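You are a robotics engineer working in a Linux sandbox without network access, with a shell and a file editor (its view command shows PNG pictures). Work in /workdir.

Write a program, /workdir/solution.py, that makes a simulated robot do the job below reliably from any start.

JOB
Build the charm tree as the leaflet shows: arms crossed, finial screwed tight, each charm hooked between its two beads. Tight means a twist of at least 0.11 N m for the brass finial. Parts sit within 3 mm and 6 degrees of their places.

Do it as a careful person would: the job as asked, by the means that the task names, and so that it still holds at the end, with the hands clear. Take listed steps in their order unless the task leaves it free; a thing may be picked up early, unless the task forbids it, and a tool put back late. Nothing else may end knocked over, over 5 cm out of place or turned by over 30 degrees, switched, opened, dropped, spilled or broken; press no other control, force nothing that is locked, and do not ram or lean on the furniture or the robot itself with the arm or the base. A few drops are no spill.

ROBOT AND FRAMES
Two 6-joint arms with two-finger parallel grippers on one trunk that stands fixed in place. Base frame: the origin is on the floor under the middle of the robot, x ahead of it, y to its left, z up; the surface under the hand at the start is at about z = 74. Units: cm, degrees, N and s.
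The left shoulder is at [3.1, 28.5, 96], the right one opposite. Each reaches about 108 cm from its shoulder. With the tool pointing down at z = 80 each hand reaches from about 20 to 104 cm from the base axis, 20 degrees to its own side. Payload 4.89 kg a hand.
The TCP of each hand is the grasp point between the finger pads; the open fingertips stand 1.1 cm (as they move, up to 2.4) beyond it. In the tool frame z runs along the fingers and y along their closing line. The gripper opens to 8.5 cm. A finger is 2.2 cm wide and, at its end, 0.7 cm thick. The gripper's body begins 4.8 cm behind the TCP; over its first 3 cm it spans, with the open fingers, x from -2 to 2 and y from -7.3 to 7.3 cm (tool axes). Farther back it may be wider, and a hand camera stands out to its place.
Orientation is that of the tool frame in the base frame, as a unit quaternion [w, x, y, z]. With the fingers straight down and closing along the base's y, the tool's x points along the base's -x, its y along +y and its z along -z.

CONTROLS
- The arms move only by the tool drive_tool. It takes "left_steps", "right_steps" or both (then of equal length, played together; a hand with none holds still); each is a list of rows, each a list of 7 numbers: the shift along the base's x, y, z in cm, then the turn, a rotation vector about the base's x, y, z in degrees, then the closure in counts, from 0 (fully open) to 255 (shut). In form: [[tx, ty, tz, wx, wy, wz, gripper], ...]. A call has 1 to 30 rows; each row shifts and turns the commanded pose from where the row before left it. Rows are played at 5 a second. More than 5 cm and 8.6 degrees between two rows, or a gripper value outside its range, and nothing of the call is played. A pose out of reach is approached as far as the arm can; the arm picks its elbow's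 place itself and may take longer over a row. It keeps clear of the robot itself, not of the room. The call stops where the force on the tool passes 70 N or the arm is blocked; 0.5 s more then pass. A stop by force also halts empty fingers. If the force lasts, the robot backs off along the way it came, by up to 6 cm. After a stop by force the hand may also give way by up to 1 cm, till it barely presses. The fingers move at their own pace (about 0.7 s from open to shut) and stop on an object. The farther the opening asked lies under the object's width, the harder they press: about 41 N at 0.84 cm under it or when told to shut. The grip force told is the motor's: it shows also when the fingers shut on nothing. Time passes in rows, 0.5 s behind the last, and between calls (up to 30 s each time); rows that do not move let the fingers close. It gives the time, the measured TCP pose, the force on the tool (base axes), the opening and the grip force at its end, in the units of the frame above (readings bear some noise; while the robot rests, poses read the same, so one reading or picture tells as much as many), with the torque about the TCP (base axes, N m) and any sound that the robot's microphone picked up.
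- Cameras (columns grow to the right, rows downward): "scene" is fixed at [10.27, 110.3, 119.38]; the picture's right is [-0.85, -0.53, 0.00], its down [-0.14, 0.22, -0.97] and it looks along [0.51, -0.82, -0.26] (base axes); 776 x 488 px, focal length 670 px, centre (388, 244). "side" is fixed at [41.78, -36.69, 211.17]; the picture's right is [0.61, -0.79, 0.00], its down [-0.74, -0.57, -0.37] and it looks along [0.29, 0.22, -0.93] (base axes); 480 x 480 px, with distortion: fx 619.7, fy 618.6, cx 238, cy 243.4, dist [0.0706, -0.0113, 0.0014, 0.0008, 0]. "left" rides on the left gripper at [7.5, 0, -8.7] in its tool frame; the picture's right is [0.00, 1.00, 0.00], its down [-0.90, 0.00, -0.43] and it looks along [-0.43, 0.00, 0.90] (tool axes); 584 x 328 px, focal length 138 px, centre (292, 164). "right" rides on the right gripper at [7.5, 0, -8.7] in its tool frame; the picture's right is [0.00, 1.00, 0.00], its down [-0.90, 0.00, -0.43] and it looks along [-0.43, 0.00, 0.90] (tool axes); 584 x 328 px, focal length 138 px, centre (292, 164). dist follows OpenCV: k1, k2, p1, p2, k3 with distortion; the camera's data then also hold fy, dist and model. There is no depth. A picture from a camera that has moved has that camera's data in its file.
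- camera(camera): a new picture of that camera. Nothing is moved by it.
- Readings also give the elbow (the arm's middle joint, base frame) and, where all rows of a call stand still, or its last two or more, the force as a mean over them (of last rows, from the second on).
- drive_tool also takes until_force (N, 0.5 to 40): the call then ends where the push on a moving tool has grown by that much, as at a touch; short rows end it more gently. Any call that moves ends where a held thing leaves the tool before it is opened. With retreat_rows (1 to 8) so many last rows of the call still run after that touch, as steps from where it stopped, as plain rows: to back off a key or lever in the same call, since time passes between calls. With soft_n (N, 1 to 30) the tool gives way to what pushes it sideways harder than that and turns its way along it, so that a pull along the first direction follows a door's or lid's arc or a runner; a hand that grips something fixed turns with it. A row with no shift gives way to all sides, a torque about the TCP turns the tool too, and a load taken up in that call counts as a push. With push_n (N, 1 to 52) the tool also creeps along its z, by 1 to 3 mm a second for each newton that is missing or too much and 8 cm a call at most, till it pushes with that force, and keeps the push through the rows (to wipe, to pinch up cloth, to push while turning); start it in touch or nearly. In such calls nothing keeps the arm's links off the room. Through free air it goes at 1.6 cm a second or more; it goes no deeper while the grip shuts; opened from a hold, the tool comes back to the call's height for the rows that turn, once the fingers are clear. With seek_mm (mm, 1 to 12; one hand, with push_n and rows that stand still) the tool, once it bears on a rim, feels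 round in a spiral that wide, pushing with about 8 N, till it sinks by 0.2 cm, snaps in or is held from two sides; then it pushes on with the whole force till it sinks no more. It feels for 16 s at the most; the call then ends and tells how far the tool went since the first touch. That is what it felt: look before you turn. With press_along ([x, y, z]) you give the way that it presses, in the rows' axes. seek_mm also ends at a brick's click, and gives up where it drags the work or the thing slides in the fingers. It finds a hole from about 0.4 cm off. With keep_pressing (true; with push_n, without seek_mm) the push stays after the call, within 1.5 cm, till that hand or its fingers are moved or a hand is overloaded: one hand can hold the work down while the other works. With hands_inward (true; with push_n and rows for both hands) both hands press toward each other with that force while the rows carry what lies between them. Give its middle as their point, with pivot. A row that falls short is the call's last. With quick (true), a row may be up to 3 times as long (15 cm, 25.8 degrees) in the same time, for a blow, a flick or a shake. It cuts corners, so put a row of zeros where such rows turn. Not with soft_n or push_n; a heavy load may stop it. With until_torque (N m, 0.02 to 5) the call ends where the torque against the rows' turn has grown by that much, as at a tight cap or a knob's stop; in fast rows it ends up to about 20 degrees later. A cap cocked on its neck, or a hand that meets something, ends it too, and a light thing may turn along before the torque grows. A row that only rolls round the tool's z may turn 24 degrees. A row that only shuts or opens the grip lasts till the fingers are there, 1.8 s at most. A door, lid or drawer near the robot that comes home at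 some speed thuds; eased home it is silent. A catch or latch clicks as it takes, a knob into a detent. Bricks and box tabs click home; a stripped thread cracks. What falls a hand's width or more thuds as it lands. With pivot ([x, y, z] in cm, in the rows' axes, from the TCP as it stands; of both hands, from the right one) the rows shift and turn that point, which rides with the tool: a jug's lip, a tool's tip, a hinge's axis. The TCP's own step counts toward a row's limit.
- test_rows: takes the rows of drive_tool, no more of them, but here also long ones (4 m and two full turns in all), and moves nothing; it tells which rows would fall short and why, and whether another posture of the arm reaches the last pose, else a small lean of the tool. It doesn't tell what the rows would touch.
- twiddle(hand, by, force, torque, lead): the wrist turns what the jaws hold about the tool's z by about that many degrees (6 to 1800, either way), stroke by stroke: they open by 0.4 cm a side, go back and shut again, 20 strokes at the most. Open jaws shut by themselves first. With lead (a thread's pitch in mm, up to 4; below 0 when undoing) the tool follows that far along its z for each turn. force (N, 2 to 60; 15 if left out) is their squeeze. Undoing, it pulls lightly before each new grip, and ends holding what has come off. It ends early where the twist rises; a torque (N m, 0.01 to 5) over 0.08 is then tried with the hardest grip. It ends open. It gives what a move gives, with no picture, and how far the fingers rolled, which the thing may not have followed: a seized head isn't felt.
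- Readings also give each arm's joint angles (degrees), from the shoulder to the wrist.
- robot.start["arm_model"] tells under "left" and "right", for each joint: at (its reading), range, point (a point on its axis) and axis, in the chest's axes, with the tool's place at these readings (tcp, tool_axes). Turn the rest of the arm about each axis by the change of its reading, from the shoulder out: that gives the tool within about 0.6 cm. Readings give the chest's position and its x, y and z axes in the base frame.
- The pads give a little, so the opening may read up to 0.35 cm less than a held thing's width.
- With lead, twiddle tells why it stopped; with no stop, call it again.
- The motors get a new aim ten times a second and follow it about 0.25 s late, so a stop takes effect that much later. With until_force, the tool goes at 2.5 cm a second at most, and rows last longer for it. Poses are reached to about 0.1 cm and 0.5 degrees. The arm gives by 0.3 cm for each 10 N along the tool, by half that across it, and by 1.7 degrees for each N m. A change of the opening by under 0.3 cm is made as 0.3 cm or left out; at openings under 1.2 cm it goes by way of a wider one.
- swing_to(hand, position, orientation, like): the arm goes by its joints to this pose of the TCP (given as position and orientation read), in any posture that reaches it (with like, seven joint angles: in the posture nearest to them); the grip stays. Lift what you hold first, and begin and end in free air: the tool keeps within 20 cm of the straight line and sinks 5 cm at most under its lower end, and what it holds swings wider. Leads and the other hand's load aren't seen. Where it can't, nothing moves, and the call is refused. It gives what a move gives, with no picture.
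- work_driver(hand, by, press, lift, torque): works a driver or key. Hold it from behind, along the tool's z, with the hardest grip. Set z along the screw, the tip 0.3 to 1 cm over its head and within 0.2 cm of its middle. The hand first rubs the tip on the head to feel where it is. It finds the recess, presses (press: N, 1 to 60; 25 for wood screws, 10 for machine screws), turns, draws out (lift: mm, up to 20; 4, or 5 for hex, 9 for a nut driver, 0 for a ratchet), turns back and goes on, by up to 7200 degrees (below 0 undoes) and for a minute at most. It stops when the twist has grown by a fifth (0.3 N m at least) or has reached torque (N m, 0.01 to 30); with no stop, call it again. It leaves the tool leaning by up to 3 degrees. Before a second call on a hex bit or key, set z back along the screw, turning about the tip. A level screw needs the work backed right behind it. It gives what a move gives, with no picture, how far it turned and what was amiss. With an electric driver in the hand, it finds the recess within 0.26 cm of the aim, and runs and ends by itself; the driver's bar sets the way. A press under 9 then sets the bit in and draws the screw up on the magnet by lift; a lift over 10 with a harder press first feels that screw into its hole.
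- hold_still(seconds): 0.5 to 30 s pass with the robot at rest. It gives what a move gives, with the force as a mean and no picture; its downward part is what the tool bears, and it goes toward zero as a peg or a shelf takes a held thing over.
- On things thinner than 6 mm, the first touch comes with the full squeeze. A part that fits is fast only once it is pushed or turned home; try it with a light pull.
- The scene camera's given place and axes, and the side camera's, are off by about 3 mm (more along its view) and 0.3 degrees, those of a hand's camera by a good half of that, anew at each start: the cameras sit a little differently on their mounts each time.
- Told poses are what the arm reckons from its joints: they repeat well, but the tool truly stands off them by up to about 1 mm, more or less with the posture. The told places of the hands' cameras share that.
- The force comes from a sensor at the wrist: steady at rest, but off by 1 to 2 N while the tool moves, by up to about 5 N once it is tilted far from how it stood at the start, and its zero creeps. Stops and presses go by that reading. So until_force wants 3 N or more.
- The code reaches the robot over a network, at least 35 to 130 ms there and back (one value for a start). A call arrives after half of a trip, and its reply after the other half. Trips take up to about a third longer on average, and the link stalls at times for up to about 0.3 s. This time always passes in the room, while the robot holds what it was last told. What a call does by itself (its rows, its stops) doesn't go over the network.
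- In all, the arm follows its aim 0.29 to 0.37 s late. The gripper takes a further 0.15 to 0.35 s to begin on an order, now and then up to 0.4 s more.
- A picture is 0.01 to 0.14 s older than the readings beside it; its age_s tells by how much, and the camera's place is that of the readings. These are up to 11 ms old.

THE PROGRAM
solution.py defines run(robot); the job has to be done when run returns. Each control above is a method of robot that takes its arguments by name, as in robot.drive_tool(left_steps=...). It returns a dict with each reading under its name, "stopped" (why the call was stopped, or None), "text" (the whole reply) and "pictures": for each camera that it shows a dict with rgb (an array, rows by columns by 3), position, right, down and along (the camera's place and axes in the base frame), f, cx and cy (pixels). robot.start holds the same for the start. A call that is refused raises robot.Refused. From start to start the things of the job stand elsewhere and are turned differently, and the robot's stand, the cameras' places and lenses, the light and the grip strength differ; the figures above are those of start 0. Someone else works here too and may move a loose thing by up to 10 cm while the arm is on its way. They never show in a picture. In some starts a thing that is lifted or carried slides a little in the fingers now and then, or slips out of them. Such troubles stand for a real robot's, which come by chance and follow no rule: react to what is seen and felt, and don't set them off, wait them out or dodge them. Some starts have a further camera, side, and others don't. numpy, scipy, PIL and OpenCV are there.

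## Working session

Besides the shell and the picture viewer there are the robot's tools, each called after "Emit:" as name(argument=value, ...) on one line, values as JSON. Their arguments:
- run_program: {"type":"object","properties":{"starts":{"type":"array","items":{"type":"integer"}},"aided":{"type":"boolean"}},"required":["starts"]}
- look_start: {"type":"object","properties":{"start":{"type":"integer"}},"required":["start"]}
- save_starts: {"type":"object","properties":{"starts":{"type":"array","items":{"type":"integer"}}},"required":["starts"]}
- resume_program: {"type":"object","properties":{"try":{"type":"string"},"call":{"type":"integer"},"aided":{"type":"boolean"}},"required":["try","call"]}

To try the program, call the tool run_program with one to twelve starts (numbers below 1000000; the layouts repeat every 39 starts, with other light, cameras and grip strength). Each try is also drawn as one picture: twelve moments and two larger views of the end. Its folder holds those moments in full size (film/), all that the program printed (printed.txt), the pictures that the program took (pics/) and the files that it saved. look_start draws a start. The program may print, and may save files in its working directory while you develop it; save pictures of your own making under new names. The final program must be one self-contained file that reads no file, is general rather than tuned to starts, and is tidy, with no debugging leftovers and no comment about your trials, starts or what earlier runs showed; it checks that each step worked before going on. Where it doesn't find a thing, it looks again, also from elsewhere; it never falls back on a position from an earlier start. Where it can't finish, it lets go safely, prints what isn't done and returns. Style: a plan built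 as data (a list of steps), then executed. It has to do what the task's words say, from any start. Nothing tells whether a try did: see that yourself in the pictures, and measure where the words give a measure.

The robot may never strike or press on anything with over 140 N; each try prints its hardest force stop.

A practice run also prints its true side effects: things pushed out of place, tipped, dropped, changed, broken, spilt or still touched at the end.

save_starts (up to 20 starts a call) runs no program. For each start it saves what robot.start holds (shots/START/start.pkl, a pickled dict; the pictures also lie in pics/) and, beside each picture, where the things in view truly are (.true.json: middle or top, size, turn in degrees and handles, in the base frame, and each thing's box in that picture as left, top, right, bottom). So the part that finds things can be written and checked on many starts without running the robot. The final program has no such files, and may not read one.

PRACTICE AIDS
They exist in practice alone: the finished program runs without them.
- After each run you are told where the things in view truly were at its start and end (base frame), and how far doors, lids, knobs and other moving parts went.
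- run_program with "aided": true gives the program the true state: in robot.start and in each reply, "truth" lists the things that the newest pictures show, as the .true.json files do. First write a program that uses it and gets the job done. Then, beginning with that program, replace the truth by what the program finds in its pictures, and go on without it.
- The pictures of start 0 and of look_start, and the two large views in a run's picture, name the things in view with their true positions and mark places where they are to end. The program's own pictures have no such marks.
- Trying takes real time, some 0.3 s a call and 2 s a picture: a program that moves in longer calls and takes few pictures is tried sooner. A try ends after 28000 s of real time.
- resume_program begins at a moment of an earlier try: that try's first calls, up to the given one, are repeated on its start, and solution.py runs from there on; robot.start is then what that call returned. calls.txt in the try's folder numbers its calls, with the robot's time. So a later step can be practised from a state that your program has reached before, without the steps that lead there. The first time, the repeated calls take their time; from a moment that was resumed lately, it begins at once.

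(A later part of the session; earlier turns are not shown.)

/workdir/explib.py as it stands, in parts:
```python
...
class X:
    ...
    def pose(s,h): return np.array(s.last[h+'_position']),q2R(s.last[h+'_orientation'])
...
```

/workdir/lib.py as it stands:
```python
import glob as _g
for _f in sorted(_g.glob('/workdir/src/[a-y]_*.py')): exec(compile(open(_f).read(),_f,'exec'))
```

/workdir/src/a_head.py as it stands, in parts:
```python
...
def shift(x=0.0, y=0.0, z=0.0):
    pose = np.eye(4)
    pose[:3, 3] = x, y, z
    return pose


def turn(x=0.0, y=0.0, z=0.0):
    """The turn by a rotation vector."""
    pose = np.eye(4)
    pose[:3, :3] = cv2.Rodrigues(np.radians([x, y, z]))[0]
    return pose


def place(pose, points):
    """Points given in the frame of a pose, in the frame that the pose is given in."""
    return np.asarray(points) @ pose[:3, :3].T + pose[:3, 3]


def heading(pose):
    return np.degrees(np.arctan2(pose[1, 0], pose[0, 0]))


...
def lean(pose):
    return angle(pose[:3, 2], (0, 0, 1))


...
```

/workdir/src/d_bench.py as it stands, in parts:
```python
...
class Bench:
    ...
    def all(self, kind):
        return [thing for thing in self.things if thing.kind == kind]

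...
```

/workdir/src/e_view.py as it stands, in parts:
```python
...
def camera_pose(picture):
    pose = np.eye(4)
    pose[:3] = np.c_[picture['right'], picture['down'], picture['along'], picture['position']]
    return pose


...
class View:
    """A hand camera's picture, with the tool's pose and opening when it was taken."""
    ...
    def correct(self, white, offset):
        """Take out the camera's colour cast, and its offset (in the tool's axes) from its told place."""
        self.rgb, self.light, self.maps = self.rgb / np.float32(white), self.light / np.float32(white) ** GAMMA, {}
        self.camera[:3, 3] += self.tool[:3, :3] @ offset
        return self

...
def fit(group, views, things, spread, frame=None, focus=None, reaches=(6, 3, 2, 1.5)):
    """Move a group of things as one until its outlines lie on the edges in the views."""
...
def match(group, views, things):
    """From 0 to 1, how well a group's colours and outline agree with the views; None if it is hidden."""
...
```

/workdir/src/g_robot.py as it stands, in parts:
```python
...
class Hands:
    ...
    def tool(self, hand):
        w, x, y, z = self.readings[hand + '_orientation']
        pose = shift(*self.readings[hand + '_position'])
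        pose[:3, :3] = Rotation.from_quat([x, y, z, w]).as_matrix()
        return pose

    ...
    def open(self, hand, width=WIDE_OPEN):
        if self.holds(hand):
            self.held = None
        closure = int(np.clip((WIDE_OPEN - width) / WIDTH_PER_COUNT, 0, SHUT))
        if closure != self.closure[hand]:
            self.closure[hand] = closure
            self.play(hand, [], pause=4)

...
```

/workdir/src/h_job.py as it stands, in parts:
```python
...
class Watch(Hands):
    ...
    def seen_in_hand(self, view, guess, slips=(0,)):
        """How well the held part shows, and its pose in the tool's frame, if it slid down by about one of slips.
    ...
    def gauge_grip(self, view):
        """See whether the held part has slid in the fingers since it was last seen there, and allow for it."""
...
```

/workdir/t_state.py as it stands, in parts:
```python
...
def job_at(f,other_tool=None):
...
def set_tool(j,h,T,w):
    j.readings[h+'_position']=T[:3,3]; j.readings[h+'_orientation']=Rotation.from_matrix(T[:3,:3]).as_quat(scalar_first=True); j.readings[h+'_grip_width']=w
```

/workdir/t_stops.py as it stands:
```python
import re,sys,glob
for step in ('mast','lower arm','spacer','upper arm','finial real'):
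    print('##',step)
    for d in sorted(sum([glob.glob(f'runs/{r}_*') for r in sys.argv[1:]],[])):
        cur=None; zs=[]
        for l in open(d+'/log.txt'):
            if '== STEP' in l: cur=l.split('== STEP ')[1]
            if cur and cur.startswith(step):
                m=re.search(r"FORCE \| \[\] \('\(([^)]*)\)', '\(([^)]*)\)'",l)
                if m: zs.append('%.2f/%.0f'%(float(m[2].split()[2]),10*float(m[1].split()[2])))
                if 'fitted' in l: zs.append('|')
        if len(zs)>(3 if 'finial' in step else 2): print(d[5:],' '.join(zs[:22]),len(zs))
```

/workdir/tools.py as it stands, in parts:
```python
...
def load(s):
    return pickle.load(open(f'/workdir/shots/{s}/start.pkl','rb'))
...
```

```bash
cd /workdir && grep -H "gauge" runs/01[5-9]_*/log.txt runs/02[01]_*/log.txt | python3 -c "
import sys,re
for l in sys.stdin:
    m=re.search(r'gauge \(([^)]*)\)',l)
    v=[float(x) for x in m[1].split()]
    if max(map(abs,v))>0.25: print(l.replace('runs/','').replace('/log.txt:','').replace('  ',' ').rstrip()[:215])
"; python3 t_stops.py 018 019 020 021 | head -40; cat src/e_view.py | sed -n 95,259p
```

```text
015_start1 768.2 c281  gauge (-0.02 0.03 -0.45) turn 0.0 before blue charm err (0.01 -0.11 0.46) yaw -0.4 lean 0.5/2 after blue charm err (-0.01 -0.08 0.01) yaw -0.4 lean 0.5/2
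015_start9 568.1 c180  gauge (-0.02 -0.02 -0.31) turn -0.2 before yellow charm err (0.13 0.03 0.26) yaw 0.4 lean 0.5/2 after yellow charm err (0.12 0.01 -0.05) yaw 0.4 lean 0.5/2
016_start16 297.0 c142  gauge (-0.00 -0.01 -0.36) turn -0.1 before spacer err (0.11 -0.11 -0.21) yaw 0.0 lean 0.4/0 after spacer err (0.10 -0.12 -0.57) yaw 0.0 lean 0.4/0
016_start19 280.9 c137  gauge (-0.00 -0.00 -0.44) turn -0.1 before spacer err (-0.11 -0.06 0.49) yaw 0.0 lean 0.3/1 after spacer err (-0.11 -0.07 0.05) yaw 0.0 lean 0.3/1
016_start19 772.4 c291  gauge (0.01 -0.03 -0.32) turn -0.1 before yellow charm err (0.07 -0.08 0.26) yaw -0.2 lean 0.3/1 after yellow charm err (0.08 -0.10 -0.05) yaw -0.2 lean 0.4/1
016_start191103.8 c443  gauge (0.02 0.02 -0.37) turn 0.0 before blue charm err (-0.18 -0.09 0.24) yaw 0.2 lean 0.2/2 after blue charm err (-0.16 -0.07 -0.13) yaw 0.2 lean 0.2/2
016_start35 186.0 c090  gauge (0.02 -0.03 -0.47) turn -0.1 before spacer err (0.11 -0.05 -0.05) yaw 0.0 lean 0.2/1 after spacer err (0.13 -0.08 -0.52) yaw 0.0 lean 0.1/1
016_start36 775.8 c283  gauge (0.20 0.10 -0.64) turn -2.3 before red charm err (-0.57 0.45 0.53) yaw 0.0 lean 0.2/10 after red charm err (-0.41 0.53 -0.11) yaw -0.0 lean 2.2/10
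017_start26 387.8 c156  gauge (0.02 0.01 -0.31) turn -0.1 before arm err (0.00 0.02 0.39) yaw -0.2 lean 0.2/0 after arm err (0.02 0.03 0.08) yaw -0.1 lean 0.1/0
017_start27 676.5 c242  gauge (-0.06 -0.03 -0.27) turn 0.6 before yellow charm err (0.10 0.15 -0.06) yaw 0.2 lean 0.1/0 after yellow charm err (0.05 0.12 -0.33) yaw 0.2 lean 0.5/0
017_start381102.0 c428  gauge (-0.01 0.01 -0.83) turn -0.1 before blue charm err (0.07 0.02 0.86) yaw 0.2 lean 0.0/1 after blue charm err (0.06 0.03 0.03) yaw 0.2 lean 0.1/1
018_start117 933.4 c333  gauge (0.04 0.10 -0.34) turn -1.0 before blue charm err (-0.14 -0.01 0.37) yaw -0.2 lean 0.1/2 after blue charm err (-0.11 0.07 0.03) yaw -0.2 lean 1.1/2
018_start120 241.1 c109  gauge (0.04 0.00 -0.33) turn 0.3 before arm err (0.03 -0.03 0.38) yaw -0.3 lean 0.2/2 after arm err (0.07 -0.02 0.05) yaw -0.2 lean 0.3/2
018_start120 752.8 c260  gauge (0.03 0.05 -0.38) turn -0.2 before green charm err (-0.09 -0.10 0.27) yaw 0.1 lean 0.4/2 after green charm err (-0.05 -0.05 -0.11) yaw 0.1 lean 0.6/2
019_start163 758.3 c271  gauge (0.01 0.00 -0.33) turn 0.0 before blue charm err (-0.11 -0.06 0.27) yaw -0.2 lean 0.4/2 after blue charm err (-0.10 -0.05 -0.06) yaw -0.2 lean 0.4/2
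019_start167 139.5 c066  gauge (-0.04 0.03 -0.32) turn 1.0 before arm err (0.06 0.06 0.37) yaw -0.3 lean 0.3/0 after arm err (0.02 0.09 0.05) yaw -0.3 lean 1.2/0
019_start169 224.4 c110  gauge (-0.02 -0.02 0.27) turn 0.1 before spacer err (-0.03 0.00 0.01) yaw 0.0 lean 0.1/1 after spacer err (-0.05 -0.01 0.27) yaw 0.0 lean 0.1/1
019_start1891011.0 c452  gauge (0.15 0.06 -0.27) turn 1.4 before yellow charm err (-0.17 -0.01 0.48) yaw 0.1 lean 0.2/3 after yellow charm err (-0.04 0.05 0.21) yaw 0.1 lean 1.6/3
019_start190 710.4 c244  gauge (-0.03 0.07 -0.43) turn -0.3 before red charm err (0.21 -0.10 0.44) yaw 0.3 lean 0.5/2 after red charm err (0.17 -0.04 0.01) yaw 0.3 lean 0.9/2
019_start190 863.0 c315  gauge (0.01 -0.01 -0.72) turn -0.2 before blue charm err (0.09 -0.01 0.67) yaw -0.2 lean 0.2/0 after blue charm err (0.10 -0.02 -0.05) yaw -0.2 lean 0.4/0
019_start190 908.3 c337  gauge (-0.01 0.04 -0.56) turn -0.4 before blue charm err (-0.12 -0.09 0.43) yaw -0.3 lean 0.2/1 after blue charm err (-0.12 -0.06 -0.13) yaw -0.3 lean 0.6/1
020_start169 902.0 c338  gauge (0.05 -0.06 -0.47) turn 0.1 before blue charm err (-0.09 0.17 0.40) yaw -0.2 lean 0.3/1 after blue charm err (-0.04 0.12 -0.07) yaw -0.3 lean 0.0/1
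020_start189 520.7 c176  gauge (-0.08 0.05 -0.35) turn 0.7 before yellow charm err (0.14 -0.05 0.20) yaw -0.2 lean 0.1/1 after yellow charm err (0.08 -0.01 -0.15) yaw -0.2 lean 0.7/1
020_start189 611.0 c215  gauge (-0.03 -0.03 -0.67) turn 0.2 before red charm err (-0.04 0.09 0.80) yaw -0.3 lean 0.3/0 after red charm err (-0.07 0.06 0.13) yaw -0.3 lean 0.1/0
020_start189 772.7 c288  gauge (0.05 -0.01 -0.48) turn 0.1 before blue charm err (-0.13 0.17 0.49) yaw 0.3 lean 0.3/2 after blue charm err (-0.08 0.16 0.01) yaw 0.3 lean 0.3/2
021_start196 639.1 c192  gauge (0.14 -0.12 -0.50) turn 1.7 before yellow charm err (-0.11 -0.02 0.49) yaw -0.4 lean 0.3/2 after yellow charm err (0.01 -0.13 -0.01) yaw -0.4 lean 1.9/2
021_start204 721.2 c255  gauge (0.09 -0.06 -0.67) turn -0.8 before green charm err (0.16 0.06 0.46) yaw -0.6 lean 0.5/3 after green charm err (0.23 0.01 -0.21) yaw -0.6 lean 1.4/3
021_start204 766.1 c274  gauge (0.06 -0.02 -0.31) turn -0.5 before blue charm err (0.38 0.18 0.21) yaw 0.5 lean 0.4/2 after blue charm err (0.43 0.17 -0.10) yaw 0.5 lean 0.9/2
021_start205 238.9 c109  gauge (-0.06 0.05 -0.31) turn 0.5 before arm err (0.03 -0.07 0.34) yaw 0.2 lean 0.4/0 after arm err (-0.02 -0.02 0.03) yaw 0.1 lean 0.1/0
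021_start205 891.3 c325  gauge (0.05 -0.04 -0.37) turn -0.5 before blue charm err (0.11 0.07 0.33) yaw -0.0 lean 0.3/2 after blue charm err (0.15 0.04 -0.04) yaw -0.0 lean 0.2/2
021_start213 687.2 c230  gauge (-0.20 0.25 -0.54) turn -3.1 before red charm err (0.20 -0.28 0.39) yaw -0.2 lean 0.0/5 after red charm err (0.04 -0.07 -0.15) yaw -0.3 lean 3.2/5
021_start213 734.0 c249  gauge (0.07 -0.04 -0.39) turn -0.2 before green charm err (-0.06 0.16 0.34) yaw -0.2 lean 0.3/2 after green charm err (-0.00 0.12 -0.05) yaw -0.2 lean 0.4/2
021_start213 942.9 c339  gauge (0.01 -0.06 -0.59) turn 0.3 before blue charm err (0.05 0.24 0.45) yaw 0.5 lean 0.3/2 after blue charm err (0.06 0.19 -0.14) yaw 0.5 lean 0.2/2
021_start214 674.4 c242  gauge (-0.12 0.18 -0.37) turn -2.1 before red charm err (-0.06 -0.14 0.29) yaw 0.3 lean 0.7/3 after red charm err (-0.16 0.01 -0.08) yaw 0.3 lean 2.8/3
021_start218 95.1 c043  gauge (0.00 -0.02 -1.25) turn -0.3 before mast err (0.34 -0.03 1.21) yaw -0.7 lean 0.3/2 after mast err (0.34 -0.05 -0.04) yaw -0.7 lean 0.6/2
021_start218 142.6 c073  gauge (-0.00 -0.02 -0.36) turn 0.3 before arm err (0.02 -0.06 0.41) yaw -0.0 lean 0.4/1 after arm err (0.02 -0.08 0.05) yaw 0.1 lean 0.5/1
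021_start218 777.4 c275  gauge (0.06 -0.01 -0.55) turn -0.4 before green charm err (0.00 0.15 0.54) yaw 0.1 lean 0.4/1 after green charm err (0.05 0.14 -0.01) yaw 0.1 lean 0.4/1
021_start218 815.3 c293  gauge (0.04 0.00 -0.49) turn -0.4 before green charm err (-0.06 0.12 0.45) yaw -0.1 lean 0.6/1 after green charm err (-0.02 0.12 -0.04) yaw -0.1 lean 1.0/1
## mast
018_start120 77.46/0 75.71/14 | 3
018_start121 77.35/-19 77.53/-6 75.66/-4 | 4
018_start138 77.47/2 75.70/13 | 3
018_start145 77.45/-18 75.69/-12 | 3
018_start148 77.49/3 75.75/14 | 3
018_start149 77.49/-11 75.77/3 | 3
019_start141 77.50/1 75.71/16 | 3
019_start158 77.55/3 77.54/-1 75.65/1 | 4
019_start169 77.52/37 77.46/18 77.65/39 77.44/15 77.66/33 77.58/26 77.64/37 75.76/41 | 9
019_start170 77.55/27 77.62/38 77.64/41 77.48/20 77.64/41 77.50/26 77.65/44 77.48/25 77.64/34 77.62/40 77.64/38 77.54/38 77.63/39 77.64/36 77.63/43 77.50/19 77.64/37 77.62/38 77.64/41 77.64/37 77.63/37 77.66/39 33
019_start189 77.42/5 77.43/5 77.50/10 77.42/0 77.61/21 77.54/15 77.54/14 77.60/20 77.60/20 77.60/21 77.60/23 77.58/21 77.61/14 77.61/19 77.58/25 77.59/13 77.59/19 77.61/21 77.59/16 77.61/18 77.59/23 77.57/23 59
019_start190 77.56/-11 77.57/-16 75.66/-13 | 4
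020_start162 77.46/22 75.70/35 | 3
020_start169 77.43/18 75.72/35 | 3
020_start189 77.73/9 77.70/5 77.86/15 75.95/23 | 5
021_start213 77.58/5 77.58/9 77.60/3 77.60/7 77.52/-2 77.48/-1 75.68/7 | 8
021_start214 77.44/-2 75.73/-7 | 3
021_start215 77.46/-19 75.77/-1 | 3
021_start217 77.55/-3 75.77/9 | 3
021_start218 77.39/25 77.39/25 77.35/4 75.65/35 | 5
## lower arm
## spacer
018_start138 96.58/16 96.68/10 91.40/13 | 4
019_start162 96.53/5 96.66/1 96.50/5 96.63/-1 96.63/3 91.33/5 | 7
020_start162 96.58/3 96.57/3 96.64/5 96.63/5 96.57/5 91.38/4 | 7
020_start189 96.68/15 96.67/15 96.71/18 91.51/12 | 5
021_start205 96.66/6 91.50/4 | 3
## upper arm
## finial real
019_start162 98.01/5 97.99/10 97.46/7 | 4
019_start170 97.85/-2 98.03/-8 98.02/1 97.52/-3 | 5
019_start189 98.20/17 98.00/12 97.51/13 | 4
020_start169 97.97/6 97.99/1 98.03/7 97.57/6 | 5
020_start170 97.87/-1 98.00/-2 98.01/-4 97.48/-4 | 5
021_start214 97.99/3 98.01/5 98.02/3 98.00/2 98.00/8 98.01/4 98.01/4 98.03/4 98.03/3 98.01/4 98.01/3 97.51/3 | 13
        for thing in things:
            covers = np.vstack([cover.balls() for cover in things if cover is not thing] + [(0, 0, 0, 0)])
            for solid in thing.model.solids:
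                points = place(thing.pose, solid.points)
                middle = points.mean(0)
                if solid.flat:
                    layers.append((0, points[:, 2].max(), thing, solid, points))
                elif thing.kind != 'mast' or apart(np.array([(*middle, 0)]), covers) > 0:
                    between = abs((points - self.tool[:3, 3]) @ self.tool[:3, 1]).max() < self.width / 2 + 0.6
                    layers.append((3 if between else 1, -norm(middle - self.camera[:3, 3]), thing, solid, points))
        for index, limits in enumerate(gripper_boxes(self.width)[:5]):
            for side in (-1, 1):
                solid = box('dark', limits[0:2], side * limits[2:4], limits[4:6])
                layers.append((2 if index < 3 else 4, 0, None, solid, place(self.tool, solid.points)))
        shapes = [self.outline(*layer[2:]) for layer in sorted(layers, key=lambda layer: layer[:2])]
        shapes = [shape for shape in shapes if shape]
        shown = np.full(self.size, -1, np.int16)
        for index, shape in enumerate(shapes):
            cv2.fillConvexPoly(shown, np.round(shape.pixels * 16).astype(np.int32), index, shift=4)
        return shapes, shown

    def rim(self, shape):
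        """Points along a shape's outline that lie in the picture, with their pixels and outward normals."""
        sides = np.roll(shape.pixels, -1, axis=0) - shape.pixels
        lengths = norm(sides, axis=1) + 1e-9
        ends = np.cumsum(lengths)
        at = np.arange(0.5, ends[-1], 1.5)
        side = np.searchsorted(ends, at)
        share = 1 - (ends[side] - at) / lengths[side]
        points = shape.corners[side] + share[:, None] * (np.roll(shape.corners, -1, axis=0) - shape.corners)[side]
        normals = (sides / lengths[:, None])[side][:, ::-1] * (1, -1)
        pixels = self.project(points)[0]
        inside = ((pixels > 4) & (pixels < np.subtract(self.size[::-1], 5))).all(1)
        return points[inside], pixels[inside], normals[inside]

    def find_edges(self, colour, points, pixels, normals, reach):
        """Where, along each normal and within reach, the colour gives way to something else."""
        steps = np.arange(-reach - 1.5, reach + 1.6, 0.5)
        probes = pixels[:, None] + normals[:, None] * steps[:, None]
        light, like = sample(self.light, probes), sample(self.likeness(colour), probes)
        slope = norm(light[:, 2:] - light[:, :-2], axis=2)
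        score = slope[:, 2:-2] / (0.12 + np.maximum(light[:, :-6], light[:, 6:]).max(2))
        score *= np.clip(like[:, :-6] - like[:, 6:], 0, 1) * np.exp(-0.5 * (steps[3:-3] / reach) ** 2)
        around = score.argmax(1)[:, None] + np.arange(5)
        peak = np.take_along_axis(slope, around, 1)
        peak = np.maximum(peak - 0.6 * peak.max(1, keepdims=True), 0) + 1e-9
        found = (steps[1:-1][around] * peak).sum(1) / peak.sum(1)
        return Edges(self, points, normals, pixels + normals * found[:, None], np.minimum(score.max(1) / 0.08, 1))

    def edges(self, group, things, reach):
        """The edges found for the visible outlines of a group of things."""
        shapes, shown = self.draw(self.near(group, things))
        colours = np.array([shape.colour for shape in shapes] + ['table'])
        rims = {}
        for index, shape in enumerate(shapes):
            if shape.thing in group:
                points, pixels, normals = self.rim(shape)
                inner, outer = (shown[tuple(np.round(pixels + out * normals).astype(int).T[::-1])]
                                for out in (-0.7, 1.8))
                clear = (inner <= index) & (outer < index) & (colours[outer] != shape.colour)
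                if clear.any():
                    rims.setdefault(shape.colour, []).append((points[clear], pixels[clear], normals[clear]))
        return [self.find_edges(colour, *map(np.vstack, zip(*parts)), reach) for colour, parts in rims.items()]

    def filling(self, things):
        """For each thing, the number of pixels it should fill, and how many of them have its colour."""
        shapes, shown = self.draw(things)
        seen = shown >= 0
        counts = np.bincount(shown[seen], minlength=len(shapes))
        sums = {colour: np.bincount(shown[seen], self.likeness(colour)[seen], len(shapes))
                for colour in {shape.colour for shape in shapes}}
        totals = {thing: np.zeros(2) for thing in things}
        for index, shape in enumerate(shapes):
            if shape.thing:
                totals[shape.thing] += counts[index], sums[shape.colour][index]
        return totals


def misses(edges, pose=np.eye(4)):
    """By how many pixels the outline, moved by a pose, falls short of the edges found."""
    return ((edges.targets - edges.view.project(place(pose, edges.points))[0]) * edges.normals).sum(1)


def best_move(found, frame, spread, so_far, scale, focus=None):
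    """The small move (shift and turn in a frame) that brings outlines onto their edges.

    spread is how far each of the six may be expected to go, so_far how far they have gone.
    Each colour may look up to about SWELLING pixels fatter or thinner than it is, which says nothing
    of its distance. Edges near the focus, if there is one, count the most.
    """
    def moved(move):
        return frame @ stepped(np.eye(4), move) @ inv(frame)

    free = np.flatnonzero(spread)
    start = np.concatenate([misses(edges) for edges in found])
    slopes = np.array([start - np.concatenate([misses(edges, moved(unit * 0.01)) for edges in found])
                       for unit in np.eye(6)[free]]).T / 0.01
    weights = np.concatenate([edges.weights for edges in found])
    if focus is not None:
        weights = weights / (1 + (norm(np.vstack([edges.points for edges in found]) - focus, axis=1) / 7) ** 2)
    swelling = np.repeat(np.eye(len(found)), [len(edges.points) for edges in found], axis=0)
    slopes = np.c_[slopes, swelling]
    prior = 1 / np.square(np.r_[np.take(spread, free), np.full(len(found), SWELLING)])
    solution, gone = np.zeros(len(prior)), np.r_[so_far[free], np.zeros(len(found))]
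    for _ in range(6):
        trusted = slopes.T * weights / (1 + ((start - slopes @ solution) / scale) ** 2)
        solution = np.linalg.solve(trusted @ slopes + np.diag(prior), trusted @ start - prior * gone)
    move = np.zeros(6)
    move[free] = solution[:len(free)]
    return move, moved(move)


def fit(group, views, things, spread, frame=None, focus=None, reaches=(6, 3, 2, 1.5)):
    """Move a group of things as one until its outlines lie on the edges in the views."""
    frame = shift(*group[0].pose[:3, 3]) if frame is None else frame
    so_far = np.zeros(6)
    for reach in reaches:
        found = [edges for view in views for edges in view.edges(group, things, reach)]
        if not found:
            return
        move, pose = best_move(found, frame, spread, so_far, reach / 3, focus)
        so_far, frame = so_far + move, shift(*(place(pose, frame[:3, 3]) - frame[:3, 3])) @ frame
        for thing in group:
            thing.pose = pose @ thing.pose


def match(group, views, things):
    """From 0 to 1, how well a group's colours and outline agree with the views; None if it is hidden."""
    filled, outlined = np.zeros(2), np.zeros(2)
    for view in views:
        totals = view.filling(view.near(group, things))
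        filled += sum(totals[thing] for thing in group)
        for edges in view.edges(group, things, 2):
            outlined += len(edges.points), (edges.weights * np.exp(-0.5 * (misses(edges) / 0.9) ** 2)).sum()
    if filled[0] < 15 or outlined[0] < 6:
        return None
    return filled[1] / filled[0] * outlined[1] / outlined[0]


def table_white(views):
    """The table's colour in the raw pictures of one camera."""
    grid = table_grid(np.arange(70, 100), np.arange(-40, 41))
    colours = []
    for view in views:
        pixels = view.project(grid)[0]
        colours.append(sample(view.rgb, pixels)[sample(np.float32(view.draw([])[1] < 0), pixels) > 0.99])
    colours = np.vstack(colours)
    return np.median(colours[colours[:, 2] > np.percentile(colours[:, 2], 25)], axis=0)


def mount_offset(views):
    """How far a camera truly sits from its told place, by where it sees the tips of its own fingers."""
    offset = np.zeros(3)
    for reach in (6, 3, 2, 2):
        found = []
        for view, side in product(views, (-1, 1)):
            face, tip = side * view.width / 2, fingertip(view.width)
            pad = box('dark', 1.1, (face, face + side * 0.6), (tip - 3.6, tip))
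            points, pixels, normals = view.rim(view.outline(None, pad, place(view.tool, pad.points - offset)))
            local = place(inv(view.tool), points) + offset
            bare = (local[:, 2] > tip - 0.6) | ((local[:, 0] < 0) & (local[:, 2] > tip - 3.0))
            edges = view.find_edges('dark', points[bare], pixels[bare], normals[bare], reach)
            found.append(edges._replace(view=views[0], points=place(views[0].camera @ inv(view.camera), edges.points)))
        offset -= best_move(found, views[0].tool, (0.3, 0.3, 0.3, 0, 0, 0), np.r_[-offset, 0, 0, 0], reach / 3)[0][:3]
    return offset
```

```bash
cd /workdir && sed -n 1,94p src/e_view.py; grep -n "mast" src/b_parts.py; cat runs/023_start2034/pics/052_left.json | head -c 700; echo; cat t_state.py | head -30
```

```text
# ---------------------------------------------------------------------------------------------------
# Pictures, and the fitting of models to them
# ---------------------------------------------------------------------------------------------------

Shape = namedtuple('Shape', 'thing colour flat corners pixels')
Edges = namedtuple('Edges', 'view points normals targets weights')

GAMMA = 2.2
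SWELLING = 0.4

# A colour is a set of ramps over log(red / green), log(blue / green) and log(brightness), with the
# table's colour as white: (weights of the three, where the ramp is 0, where it is 1).
COLOURS = {
    'dark': [((0, 0, 1), -0.15, -0.7), ((1, 0, 0), 0.3, 0.15), ((1, 0, 0), -0.35, -0.2), ((0, 1, 0), -0.45, -0.2),
             ((0, 1, 0), 0.4, 0.25)],
    'red': [((1, 0.4, 0), 0.17, 0.45)],
    'green': [((1, 0, 0), -0.06, -0.22), ((0, 1, 0), 0.0, -0.12)],
    'blue': [((-1, 1, 0), 0.15, 0.35), ((0, 1, 0), 0.05, 0.2)],
    'yellow': [((1, 1, 0), -0.12, -0.4), ((1, 0, 0), -0.08, 0.04), ((0, 0, 1), -1.0, -0.6)],
    'gold': [((1.2, 1, 0), -0.02, -0.18), ((1, 0, 0), -0.08, 0.03), ((0, 0, 1), -1.5, -1.0)],
    'wood': [((0, 1, 0), -0.06, -0.2), ((1, 0, 0), 0.03, 0.1), ((1, 0, 0), 0.42, 0.3), ((1.2, 1, 0), -0.32, -0.18)],
    'table': [((1, 0, 0), 0.12, 0.06), ((0, 1, 0), -0.16, -0.08), ((0, 0, 1), -0.6, -0.35)],
}


def camera_pose(picture):
    pose = np.eye(4)
    pose[:3] = np.c_[picture['right'], picture['down'], picture['along'], picture['position']]
    return pose


def sample(image, pixels):
    """An image's values at an array of pixels; 0 outside it."""
    grid = np.reshape(pixels, (-1, np.shape(pixels)[-2], 2)).astype(np.float32)
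    return cv2.remap(image, grid, None, cv2.INTER_LINEAR).reshape(np.shape(pixels)[:-1] + image.shape[2:])


def table_grid(xs, ys, z=TABLE):
    return np.dstack([*np.meshgrid(xs, ys, indexing='ij'), np.full((len(xs), len(ys)), z)])


class View:
    """A hand camera's picture, with the tool's pose and opening when it was taken."""

    def __init__(self, picture, tool, width):
        self.picture, self.tool, self.width = picture, tool, width
        self.camera, self.size = camera_pose(picture), picture['rgb'].shape[:2]
        self.light = cv2.GaussianBlur(picture['rgb'].astype(np.float32) ** GAMMA, (3, 3), 0.5)
        self.rgb, self.maps = self.light ** (1 / GAMMA), {}

    def correct(self, white, offset):
        """Take out the camera's colour cast, and its offset (in the tool's axes) from its told place."""
        self.rgb, self.light, self.maps = self.rgb / np.float32(white), self.light / np.float32(white) ** GAMMA, {}
        self.camera[:3, 3] += self.tool[:3, :3] @ offset
        return self

    def likeness(self, colour):
        """For each pixel, from 0 to 1, how much it looks like a colour."""
        if colour not in self.maps:
            logs = np.log(self.rgb + 0.03)
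            features = np.dstack([logs[..., 0] - logs[..., 1], logs[..., 2] - logs[..., 1], logs.max(2)])
            ramps = [(features @ np.float32(weights) - zero) / (one - zero) for weights, zero, one in COLOURS[colour]]
            self.maps[colour] = np.clip(np.min(ramps, axis=0), 0, 1)
        return self.maps[colour]

    def project(self, points):
        """Pixels and depths of points in the base frame."""
        local = (points - self.camera[:3, 3]) @ self.camera[:3, :3]
        centre = self.picture['cx'] - 0.5, self.picture['cy'] - 0.5
        return self.picture['f'] * local[..., :2] / np.maximum(local[..., 2:], 0.3) + centre, local[..., 2]

    def outline(self, thing, solid, points):
        pixels, depths = self.project(points)
        if depths.min() < 0.5 or (pixels.max(0) < 0).any() or (pixels.min(0) > self.size[::-1]).any():
            return None
        hull = cv2.convexHull(pixels.astype(np.float32), returnPoints=False)[:, 0]
        return Shape(thing, solid.colour, solid.flat, points[hull], pixels[hull])

    def near(self, group, things):
        """The group, and those other things that may overlap it in this picture."""
        def bounds(thing):
            balls = thing.balls()
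            pixels, depths = self.project(balls[:, :3])
            radii = 3 + 2 * self.picture['f'] * balls[:, 3:] / np.maximum(depths[:, None], 2)
            return np.r_[(pixels - radii).min(0), -(pixels + radii).max(0)]

        own = np.min([bounds(thing) for thing in group], axis=0)
        return group + [thing for thing in things if thing not in group and (bounds(thing) + np.roll(own, 2) < 0).all()]

    def draw(self, things):
        """The outlines of all solids from back to front, and an image of which of them each pixel shows."""
        layers = []
112:def mast_model():
204:MODELS = {'foot': foot_model(), 'mast': mast_model(), 'arm': arm_model(), 'spacer': spacer_model(),
205:          'finial': finial_model(), 'mast block': block_model(3.5, 3.5, 2.6), 'charm block': block_model(6.5, 13, 3.0),
207:STOCK = {'foot': 1, 'mast': 1, **{colour + ' charm': 2 for colour in ('green', 'blue', 'red', 'yellow')},
208:         'arm': 2, 'charm block': 1, 'mast block': 1, 'spacer': 1, 'finial': 1}
{"position": [88.06, 27.98, 86.44], "right": [0.3745, 0.9272, 0.0041], "down": [0.2277, -0.0962, 0.969], "along": [0.8989, -0.3618, -0.2472], "f": 138.5, "cx": 292.0, "cy": 164.0, "age_s": 0.106}
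import pickle
from dev import *
class FakeRobot:
    start={}
def job_at(f,other_tool=None):
    r=pickle.load(open(f,'rb'))
    j=Job(FakeRobot(),PLAN); things=[]
    for k,p,s in r['things']:
        t=Thing(k,p); t.seat=s; things.append(t)
    j.bench=Bench(things,r['edge']); j.site=r['site']; j.results={k:things[i] for k,i in r['results'].items()}; j.lenses=r['lenses']
    if r['held']:
        h=list(r['held'])+[None,None]; j.held=Hold(h[0],things[h[1]],Grip(h[2],h[3] if np.isscalar(h[3]) else r['width']),h[4])
    set_tool(j,r['hand'],r['tool'],r['width']); set_tool(j,other(r['hand']),PARKED[other(r['hand'])],8.5)
    v=View(r['picture'],r['tool'],r['width'])
    if r['hand'] in j.lenses: v.correct(*j.lenses[r['hand']])
    return j,v,r
def set_tool(j,h,T,w):
    j.readings[h+'_position']=T[:3,3]; j.readings[h+'_orientation']=Rotation.from_matrix(T[:3,:3]).as_quat(scalar_first=True); j.readings[h+'_grip_width']=w
```

```bash
cd /workdir && sed -n 95,253p src/b_parts.py
```

```text
def lying(height, middle, yaws, tipped=90):
    """The rest of a part on its side, with the given point of its axis over the origin."""
    return Rest(shift(z=height) @ turn(y=tipped) @ shift(z=-middle), yaws)


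def foot_model():
    solids = [lathe('dark', [(7.2, 0), (7.2, 1.0), (6.2, 1.6)], flat=True, sides=40),
              lathe('gold', [(5.95, 1.61)], flat=True, sides=40),
              lathe('dark', [(5.65, 1.62)], flat=True, sides=40),
              box('dark', 2, 2, (1.6, 3.6), flat=True)]
    balls = np.vstack([ring(6.4, 0.8, 0.85, 32), ring(4.2, 0.7, 0.95, 12), ring(1.4, 2.5, 1.15, 4)])
    marks = [('dark', (x, y, 1.0)) for x, y, _, _ in np.vstack([ring(6.5, 0, 0, 12), ring(3.5, 0, 0, 6)])]
    return Model(solids, balls, marks, [Rest(np.eye(4), (0,))], SQUARE,
                 grips_to(2.0, 4.0, SQUARE, [0] + both_ways(20, 35)), stands=[np.eye(4)])


def mast_model():
    shaft, post = np.linspace(1.9, 14.4, 5), np.linspace(14.4, 21.05, 6)
    solids = [box('wood', 0.7, 0.7, (0, 1.8), flat=True), lathe('gold', [(0.3, 21.05), (0.3, 22.3)], sides=8)]
    solids += [box('red', 1, 1, ends) for ends in zip(shaft, shaft[1:])]
    solids += [box('wood', 0.5, 0.5, ends) for ends in zip(post, post[1:])]
    balls = np.vstack([chain((0, 0, 1.0), (0, 0, 13.3), 1.1), chain((0, 0, 14.8), (0, 0, 21.7), 0.6)])
    marks = [('red', (0, 0, z)) for z in np.linspace(2.5, 14, 8)] + [('wood', (0, 0, z)) for z in (16, 18, 20)]
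    grips = [grip for low in (7.5, 9.5) for grip in grips_to(low, 2.0, SQUARE, (50, 60, 70, 80), 1.9, ideal=45)]
    grips += [grip._replace(askew=askew, cost=grip.cost + abs(askew) / 12) for askew in [0] + both_ways(10, 17)
              for grip in grips_to(9.0, 2.0, SQUARE, (55, 62, 70), ideal=60, cost=2)]
    grips += [grip for tilt, inset in FROM_THE_SIDE
              for grip in grips_at(9.5, 2.0, SQUARE, both_ways(tilt), inset, 75, 4)]
    rescues = [grip for height, (tilt, inset) in product((3.5, 6.5, 9.5, 12.5), FROM_THE_SIDE)
               for grip in grips_at(height, 2.0, SQUARE, both_ways(tilt, 180 - tilt), inset, 90, 5)]
    flat = lying(1.0, 10, range(0, 360, 6))
    return Model(solids, balls, marks, [Rest(shift(z=0.7), (0,)), flat], SQUARE, grips, rescues,
                 [shift(z=height) @ flat.pose @ turn(z=yaw) for height in (0, 1.5) for yaw in SQUARE], slack=5.0)


def arm_model():
    solids = [box('dark', 1.3, 1.3, (0, 1.4))]
    beads = [middle + side for middle in GAPS for side in (-0.9, 0.9)]
    for way in (-90, 90):
        axis = shift(z=0.7) @ turn(y=way)
        solids += [lathe('gold', [(0.45, b - 0.45), (0.65, b - 0.15), (0.65, b + 0.15), (0.45, b + 0.45)], axis)
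                   for b in beads]
        solids += [lathe('dark', [(0.4, start), (0.4, end - 0.45)], axis)
                   for start, end in zip([1.3] + [b + 0.45 for b in beads], beads)]
    balls = np.vstack([chain((-12, 0, 0.7), (12, 0, 0.7), 0.62, 0.9), ring(0.9, 0.7, 0.7, 4)])
    marks = [('gold', (side * b, 0, 0.7)) for b in beads for side in (-1, 1)]
    marks += [('dark', (side * x, y, 0.7)) for side in (-1, 1)
              for x, y in ((0.8, 0.8), (0.8, -0.8), (2.2, 0), (3.4, 0), (8.4, 0))]
    rescues = grips_to(0.6, 2.6, (0, 180), [0] + both_ways(20, 35), cost=3)
    rescues += [Grip(shift(along, 0, 0.7) @ turn(x=roll) @ grip.pose, grip.width, 4 + abs(along) / 3 + abs(roll) / 90)
                for along, roll in product(both_ways(2.8, 8.4), range(-75, 76, 15))
                for grip in grips_at(0, 0.8, (0, 180), [0] + both_ways(25), 0.5)]
    stands = [np.eye(4)] + [shift(z=1.7) @ turn(x=roll) @ shift(z=-0.7) for roll in both_ways(20, 40)]
    return Model(solids, balls, marks, [Rest(np.eye(4), range(0, 180, 3))], (0, 180),
                 grips_to(0.2, 2.6, (0, 180), [0] + both_ways(20, 35)), rescues, stands, shift(z=1.4) @ DOWN)


def spacer_model():
    solids = [lathe('red', [(1.0, 0), (1.2, 0.25), (1.2, 3.75), (1.0, 4.0)])]
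    marks = [('red', (0, 0, z)) for z in (0.4, 1.4, 2.6, 3.4)]
    grips = grips_to(1.0, 2.4, AROUND, [0, -50, -60, -70] + both_ways(20, 35), 1.1)
    grips += [grip for tilt, inset in FROM_THE_SIDE
              for grip in grips_at(2.4, 2.4, (0, 180), both_ways(tilt), inset + 0.2, 60, 3)]
    rescues = [Grip(shift(z=2) @ turn(x=90) @ grip.pose, grip.width, 6)
               for grip in grips_at(0, 4.0, (0, 180), range(-180, 180, 15), 0.3)]
    return Model(solids, chain((0, 0, 1.1), (0, 0, 2.9), 1.2), marks,
                 [Rest(np.eye(4), (0,)), lying(1.2, 2, range(0, 180, 15))], AROUND, grips, rescues,
                 [np.eye(4)], shift(z=4) @ DOWN, 2.5)


def finial_model():
    solids = [lathe('gold', [(1.1, 0), (1.42, 0.3), (1.48, 0.6), (1.49, 1.55), (1.2, 2.1), (0.52, 2.7)], sides=24),
              lathe('gold', [(0.52, 2.7), (0.05, 3.4)], sides=8)]
    balls = np.array([(0, 0, 1.2, 1.45), (0, 0, 2.8, 0.5)])
    marks = [('gold', (x, y, z)) for x, y, z, _ in ring(0.8, 0.8, 0, 4)] + [('gold', (0, 0, 2.3))]
    grips = grips_to(0.25, 2.95, AROUND, [0, -50, -60, -70] + both_ways(20, 35))
    grips += grips_at(1.1, 2.95, (0, 180), both_ways(70, 80, 90, 100), 0.7, 80, 3)
    rescues = grips_at(1.1, 2.95, (0, 180), both_ways(115, 130, 145, 160, 175), 0.7, 130, 5)
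    return Model(solids, balls, marks, [Rest(np.eye(4), (0,)), lying(1.1, 1.7, range(0, 360, 30), 128)], AROUND,
                 grips, rescues, [np.eye(4)] + [shift(z=0.55) @ turn(y=tilt) for tilt in both_ways(30)])


def charm_model(colour, pouch):
    loop = [(-0.87 * np.cos(a), 0.87 * np.sin(a)) for a in np.linspace(0, np.pi, 6)]
    solids = band('gold', [(0, -3.5), (0, -2.6), (-0.87, -1.15)] + loop + [(0.87, -0.3)], 0.2, 0.7)
    solids += [lathe('red', [(0.62, -10.0), (0.42, -7.5)], flat=True, sides=8)]
    if pouch:
        solids += [lathe(colour, [(0.8, -7.6), (1.6, -7.1), (2.0, -6.1), (1.75, -5.1), (0.7, -3.9)]),
                   lathe(colour, [(0.7, -3.9), (1.05, -3.2)])]
    else:
        up = np.linspace(-1.35, 1.35, 8)
        solids += [lathe(colour, zip(1.9 * np.cos(up), 1.9 * np.sin(up) - 5.5))]
    belly, girth = (-5.9, 4.0) if pouch else (-5.5, 3.8)
    balls = np.vstack([[(0, 0, 0, 0.95), (-0.4, 0, -1.7, 0.6), (0, 0, -3.2, 0.9), (0, 0, belly, girth / 2)],
                       chain((0, 0, -9.4), (0, 0, -8.2), 0.6)])
    marks = [(colour, (x, y, z)) for x, y, z, _ in ring(1.1, -5.7, 0, 6)] + [(colour, (0, 0, -4.6))]
    rests = [Rest(shift(z=height), (0,)) for height in (10.4, 10.0, 13.0)] + [lying(1.9, belly, (0, 90))]
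    return Model(solids, balls, marks, rests, (0,), grips_to(-0.9, 1.9, (90, 270), [0] + both_ways(10, 20, 30)),
                 stands=[shift(z=10.0)])


def block_model(x, y, height):
    marks = [('wood', (u, v, height)) for u, v in product((0.6 - x, 0, x - 0.6), np.linspace(0.6 - y, y - 0.6, 5))]
    return Model([box('wood', x, y, (0, height), flat=True)], slab(x, y, height), marks,
                 [Rest(np.eye(4), range(0, 90 if x == y else 180, 4))])


CHARMS = {'yellow': True, 'red': False, 'green': True, 'blue': False}
MODELS = {'foot': foot_model(), 'mast': mast_model(), 'arm': arm_model(), 'spacer': spacer_model(),
          'finial': finial_model(), 'mast block': block_model(3.5, 3.5, 2.6), 'charm block': block_model(6.5, 13, 3.0),
          **{colour + ' charm': charm_model(colour, pouch) for colour, pouch in CHARMS.items()}}
STOCK = {'foot': 1, 'mast': 1, **{colour + ' charm': 2 for colour in ('green', 'blue', 'red', 'yellow')},
         'arm': 2, 'charm block': 1, 'mast block': 1, 'spacer': 1, 'finial': 1}


class Thing:
    """A part or block that has been seen; seat is its pose on the tree once it is built in."""

    def __init__(self, kind, pose, seat=None):
        self.kind, self.model, self.pose, self.seat = kind, MODELS[kind], pose, seat

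    def balls(self, pose=None):
        balls = self.model.balls
        return np.c_[place(self.pose if pose is None else pose, balls[:, :3]), balls[:, 3]]

    def middle(self):
        return place(self.pose, self.model.middle)

    def rescues(self):
        """Grips for setting it right after a fall; a charm is then taken by its round body, from any side."""
        if not self.kind.endswith('charm'):
            return self.model.rescues
        *belly, radius = max(self.balls(), key=lambda ball: ball[3])
        level = inv(self.pose) @ shift(*belly) @ turn(z=heading(self.pose @ turn(y=90)))
        pivot, grips = shift(z=FINGERTIP - 0.9), []
        for grip in grips_at(0, 2 * radius, AROUND, [0] + both_ways(15, 30, 45, 60, 72), 0.9, 30, 2):
            for roll in (0, 12, -12):
                pose = level @ grip.pose @ pivot @ turn(x=roll) @ inv(pivot)
                if abs(pose[2, 1]) < 0.55:
                    grips.append(Grip(pose, grip.width, grip.cost + abs(roll) / 10 + 2 * abs(pose[2, 1])))
        return grips

    def unlikeness(self, a, b):
        """How far its shape in one pose stands off its shape in another."""
        return cdist(self.balls(a), self.balls(b)).min(1).max()

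    def settle(self, within):
        """Of the poses in which it looks the same, take the one nearest to a rest; that very rest if it is near."""
        turns = range(360) if self.model.turns is AROUND else self.model.turns
        ends = [np.eye(4)] + [self.model.flip] * (self.model.flip is not None)
        options = []
        for end, yaw, rest in product(ends, turns, self.model.rests):
            pose = self.pose @ end @ turn(z=yaw)
            ground = pose @ inv(rest.pose)
            level = shift(*ground[:2, 3], TABLE) @ turn(z=heading(ground)) @ rest.pose
            options.append((lean(ground) + abs(ground[2, 3] - TABLE), pose, level))
        _, pose, level = min(options, key=lambda option: option[0])
        self.pose = level if self.unlikeness(pose, level) < within else pose
```

```bash
cd /workdir && cat dev.py | head -20; cat > t_mast2034.py <<'E'
from t_state import *
import json
from PIL import Image
np.set_printoptions(precision=2,suppress=True,linewidth=200)
j,v,r=job_at('runs/024_start2034/v015.pkl')
mount=inv(r['tool'])@camera_pose(r['picture'])
def view(n,w=2.0):
    p=json.load(open(f'runs/023_start2034/pics/{n}_left.json')); p['rgb']=np.array(Image.open(f'runs/023_start2034/pics/{n}_left.png').convert('RGB'))
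    U,_,Vt=np.linalg.svd(camera_pose(p)[:3,:3]); C=camera_pose(p); C[:3,:3]=U@Vt
    return View(p,C@inv(mount),w).correct(*j.lenses['left'])
mast=j.held.thing; foot=j.bench.all('foot')[0]; G=inv(j.held.grip.pose); seen=None
for n in '052 054 056 059 061 106 121 158 164 178 195 197 203 209 214 219 225 230 235 241 246'.split():
    v=view(n); set_tool(j,'left',v.tool,2.0)
    if n=='052':
        j.held=j.held._replace(seen=None); j.held=j.held._replace(seen=j.seen_in_hand(v,G)[1])
    else:
        j.gauge_grip(v)
    prog=v.tool@inv(j.held.grip.pose)
    mast.pose=v.tool@j.held.seen
    s=mast.pose
    upright = shift(*place(v.tool, (0, 0, 1.4))) @ turn(z=heading(v.tool @ turn(z=90)) - 90)
    m0=match([mast],[v],j.bench.things)
    fit([mast],[v],j.bench.things,(0.3,0.1,1,1,5,2),upright,None,(4,3,2,1.5,1.5))
    free=mast.pose; m1=match([mast],[v],j.bench.things)
    out=''
    if int(n)>=59:
        fit([foot],[v],j.bench.things,(.4,.4,0,0,0,1)); out='foot %s'%foot.pose[:3,3]
    print(n,'tool',v.tool[:3,3],'prog',prog[:3,3],'lean %.1f'%lean(prog),'m %.2f'%m0,'| free',free[:3,3],'axis',np.degrees(free[:2,2]),'m %.2f'%m1,out)
E
python3 t_mast2034.py
```

```text
from lib import *
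import tools
KINDS={'round black foot':'foot','red mast':'mast','beaded arm':'arm','red spacer':'spacer','brass finial':'finial','mast block':'mast block','charm block':'charm block','yellow pouch charm':'yellow charm','red ball charm':'red charm','green pouch charm':'green charm','blue ball charm':'blue charm'}
def true_thing(t):
    k=KINDS[t['name']]; c=t['centre']; z=c[2]-t['size'][2]/2
    if k.endswith('charm'): z+=10.0
    return Thing(k,shift(c[0],c[1],z)@turn(z=t['yaw']))
def true_bench(s,edge):
    return Bench([true_thing(t) for t in tools.truth(s) if t['name'] in KINDS],edge)
import json
EDGES={int(k):v for k,v in json.load(open('/workdir/edges.json')).items()}
def layout(s):
    b=true_bench(s%39,EDGES[s%39])
    if not b.all('mast block'): b.things.append(Thing('mast block',shift(z=-.7)@b.all('mast')[0].pose))
    if not b.all('charm block'):
        c=[t for t in b.things if t.kind.endswith('charm')]; p=np.mean([t.pose[:3,3] for t in c],0)
        b.things.append(Thing('charm block',shift(p[0],p[1],74)@turn(z=heading(c[0].pose))))
    return b
def tool_of(d,h):
    T=np.eye(4); T[:3,:3]=Rotation.from_quat(d[h+'_orientation'],scalar_first=True).as_matrix(); T[:3,3]=d[h+'_position']; return T
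052 tool [98.66 23.64 86.6 ] prog [99.03 23.56 74.78] lean 0.3 m 0.68 | free [99.05 23.52 74.69] axis [-0.15  0.14] m 0.69 
054 tool [98.65 23.63 89.88] prog [99.32 23.55 76.41] lean 1.5 m 0.43 | free [101.33  22.77  76.9 ] axis [-13.61   4.9 ] m 0.61 
056 tool [98.67 23.61 91.3 ] prog [99.31 23.54 77.83] lean 1.5 m 0.43 | free [101.25  22.79  78.29] axis [-13.09   4.72] m 0.60 
059 tool [67.7   9.03 95.41] prog [68.64  9.04 81.98] lean 2.9 m 0.46 | free [68.67  9.02 82.05] axis [-8.03  0.34] m 0.59 foot [68.12  9.08 74.  ]
061 tool [67.84  9.03 92.38] prog [68.1   9.15 78.92] lean 0.4 m 0.44 | free [68.87  9.12 79.1 ] axis [-8.02 -0.03] m 0.78 foot [68.1   9.08 74.  ]
106 tool [67.57  9.13 90.79] prog [68.55  9.1  77.46] lean 3.2 m 0.54 | free [68.67  9.08 77.5 ] axis [-8.1  0.5] m 0.77 foot [68.09  9.07 74.  ]
121 tool [67.45  9.06 90.78] prog [68.32  9.12 77.44] lean 2.7 m 0.53 | free [68.44  9.1  77.48] axis [-7.78  0.08] m 0.78 foot [68.04  9.08 74.  ]
158 tool [67.41  8.92 90.76] prog [68.28  9.03 77.42] lean 2.8 m 0.53 | free [68.4   9.02 77.47] axis [-7.8  -0.18] m 0.79 foot [68.06  9.06 74.  ]
164 tool [67.35  9.21 90.76] prog [68.35  9.12 77.43] lean 3.3 m 0.52 | free [68.48  9.1  77.48] axis [-8.37  0.67] m 0.78 foot [68.07  9.09 74.  ]
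178 tool [67.37  8.98 90.75] prog [68.23  9.1  77.41] lean 2.7 m 0.52 | free [68.36  9.07 77.46] axis [-7.89 -0.17] m 0.79 foot [68.06  9.06 74.  ]
195 tool [67.78  9.01 95.42] prog [68.68  9.02 82.08] lean 2.9 m 0.51 | free [68.82  9.   82.14] axis [-8.2   0.27] m 0.76 foot [68.1   9.08 74.  ]
197 tool [67.92  9.02 92.39] prog [68.16  9.1  79.02] lean 0.3 m 0.54 | free [68.29  9.07 79.07] axis [-5.22 -0.  ] m 0.81 foot [68.06  9.06 74.  ]
203 tool [67.83  9.04 90.04] prog [68.06  9.12 76.68] lean 0.3 m 0.47 | free [68.14  9.09 76.72] axis [-4.74 -0.02] m 0.75 foot [68.08  9.1  74.  ]
209 tool [67.75  9.08 90.08] prog [68.03  9.11 76.71] lean 0.2 m 0.48 | free [68.15  9.07 76.75] axis [-5.09  0.26] m 0.75 foot [68.07  9.08 74.  ]
214 tool [68.01  8.99 89.99] prog [68.17  9.12 76.62] lean 0.6 m 0.43 | free [68.12  9.08 76.67] axis [-4.  -0.2] m 0.75 foot [68.08  9.06 74.  ]
219 tool [67.88  8.94 90.02] prog [68.14  9.01 76.65] lean 0.3 m 0.45 | free [68.12  9.04 76.68] axis [-4.31 -0.21] m 0.75 foot [68.08  9.08 74.  ]
225 tool [67.79  9.17 90.07] prog [68.01  9.12 76.7 ] lean 0.3 m 0.51 | free [68.15  9.09 76.74] axis [-4.96  0.58] m 0.77 foot [68.07  9.07 74.  ]
230 tool [67.87  8.9  89.96] prog [68.03  9.07 76.59] lean 0.7 m 0.49 | free [68.13  9.05 76.63] axis [-4.62 -0.44] m 0.77 foot [68.07  9.08 74.  ]
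235 tool [67.9   9.13 89.99] prog [68.22  9.15 76.62] lean 0.4 m 0.42 | free [68.12  9.09 76.66] axis [-4.29  0.38] m 0.74 foot [68.1   9.07 74.  ]
241 tool [67.65  8.89 90.09] prog [68.02  9.06 76.73] lean 0.9 m 0.50 | free [68.15  9.04 76.77] axis [-5.67 -0.44] m 0.76 foot [68.09  9.06 74.  ]
246 tool [67.64  9.12 90.06] prog [67.98  9.1  76.7 ] lean 0.5 m 0.49 | free [68.12  9.08 76.73] axis [-5.41  0.38] m 0.75 foot [68.05  9.06 74.  ]
```

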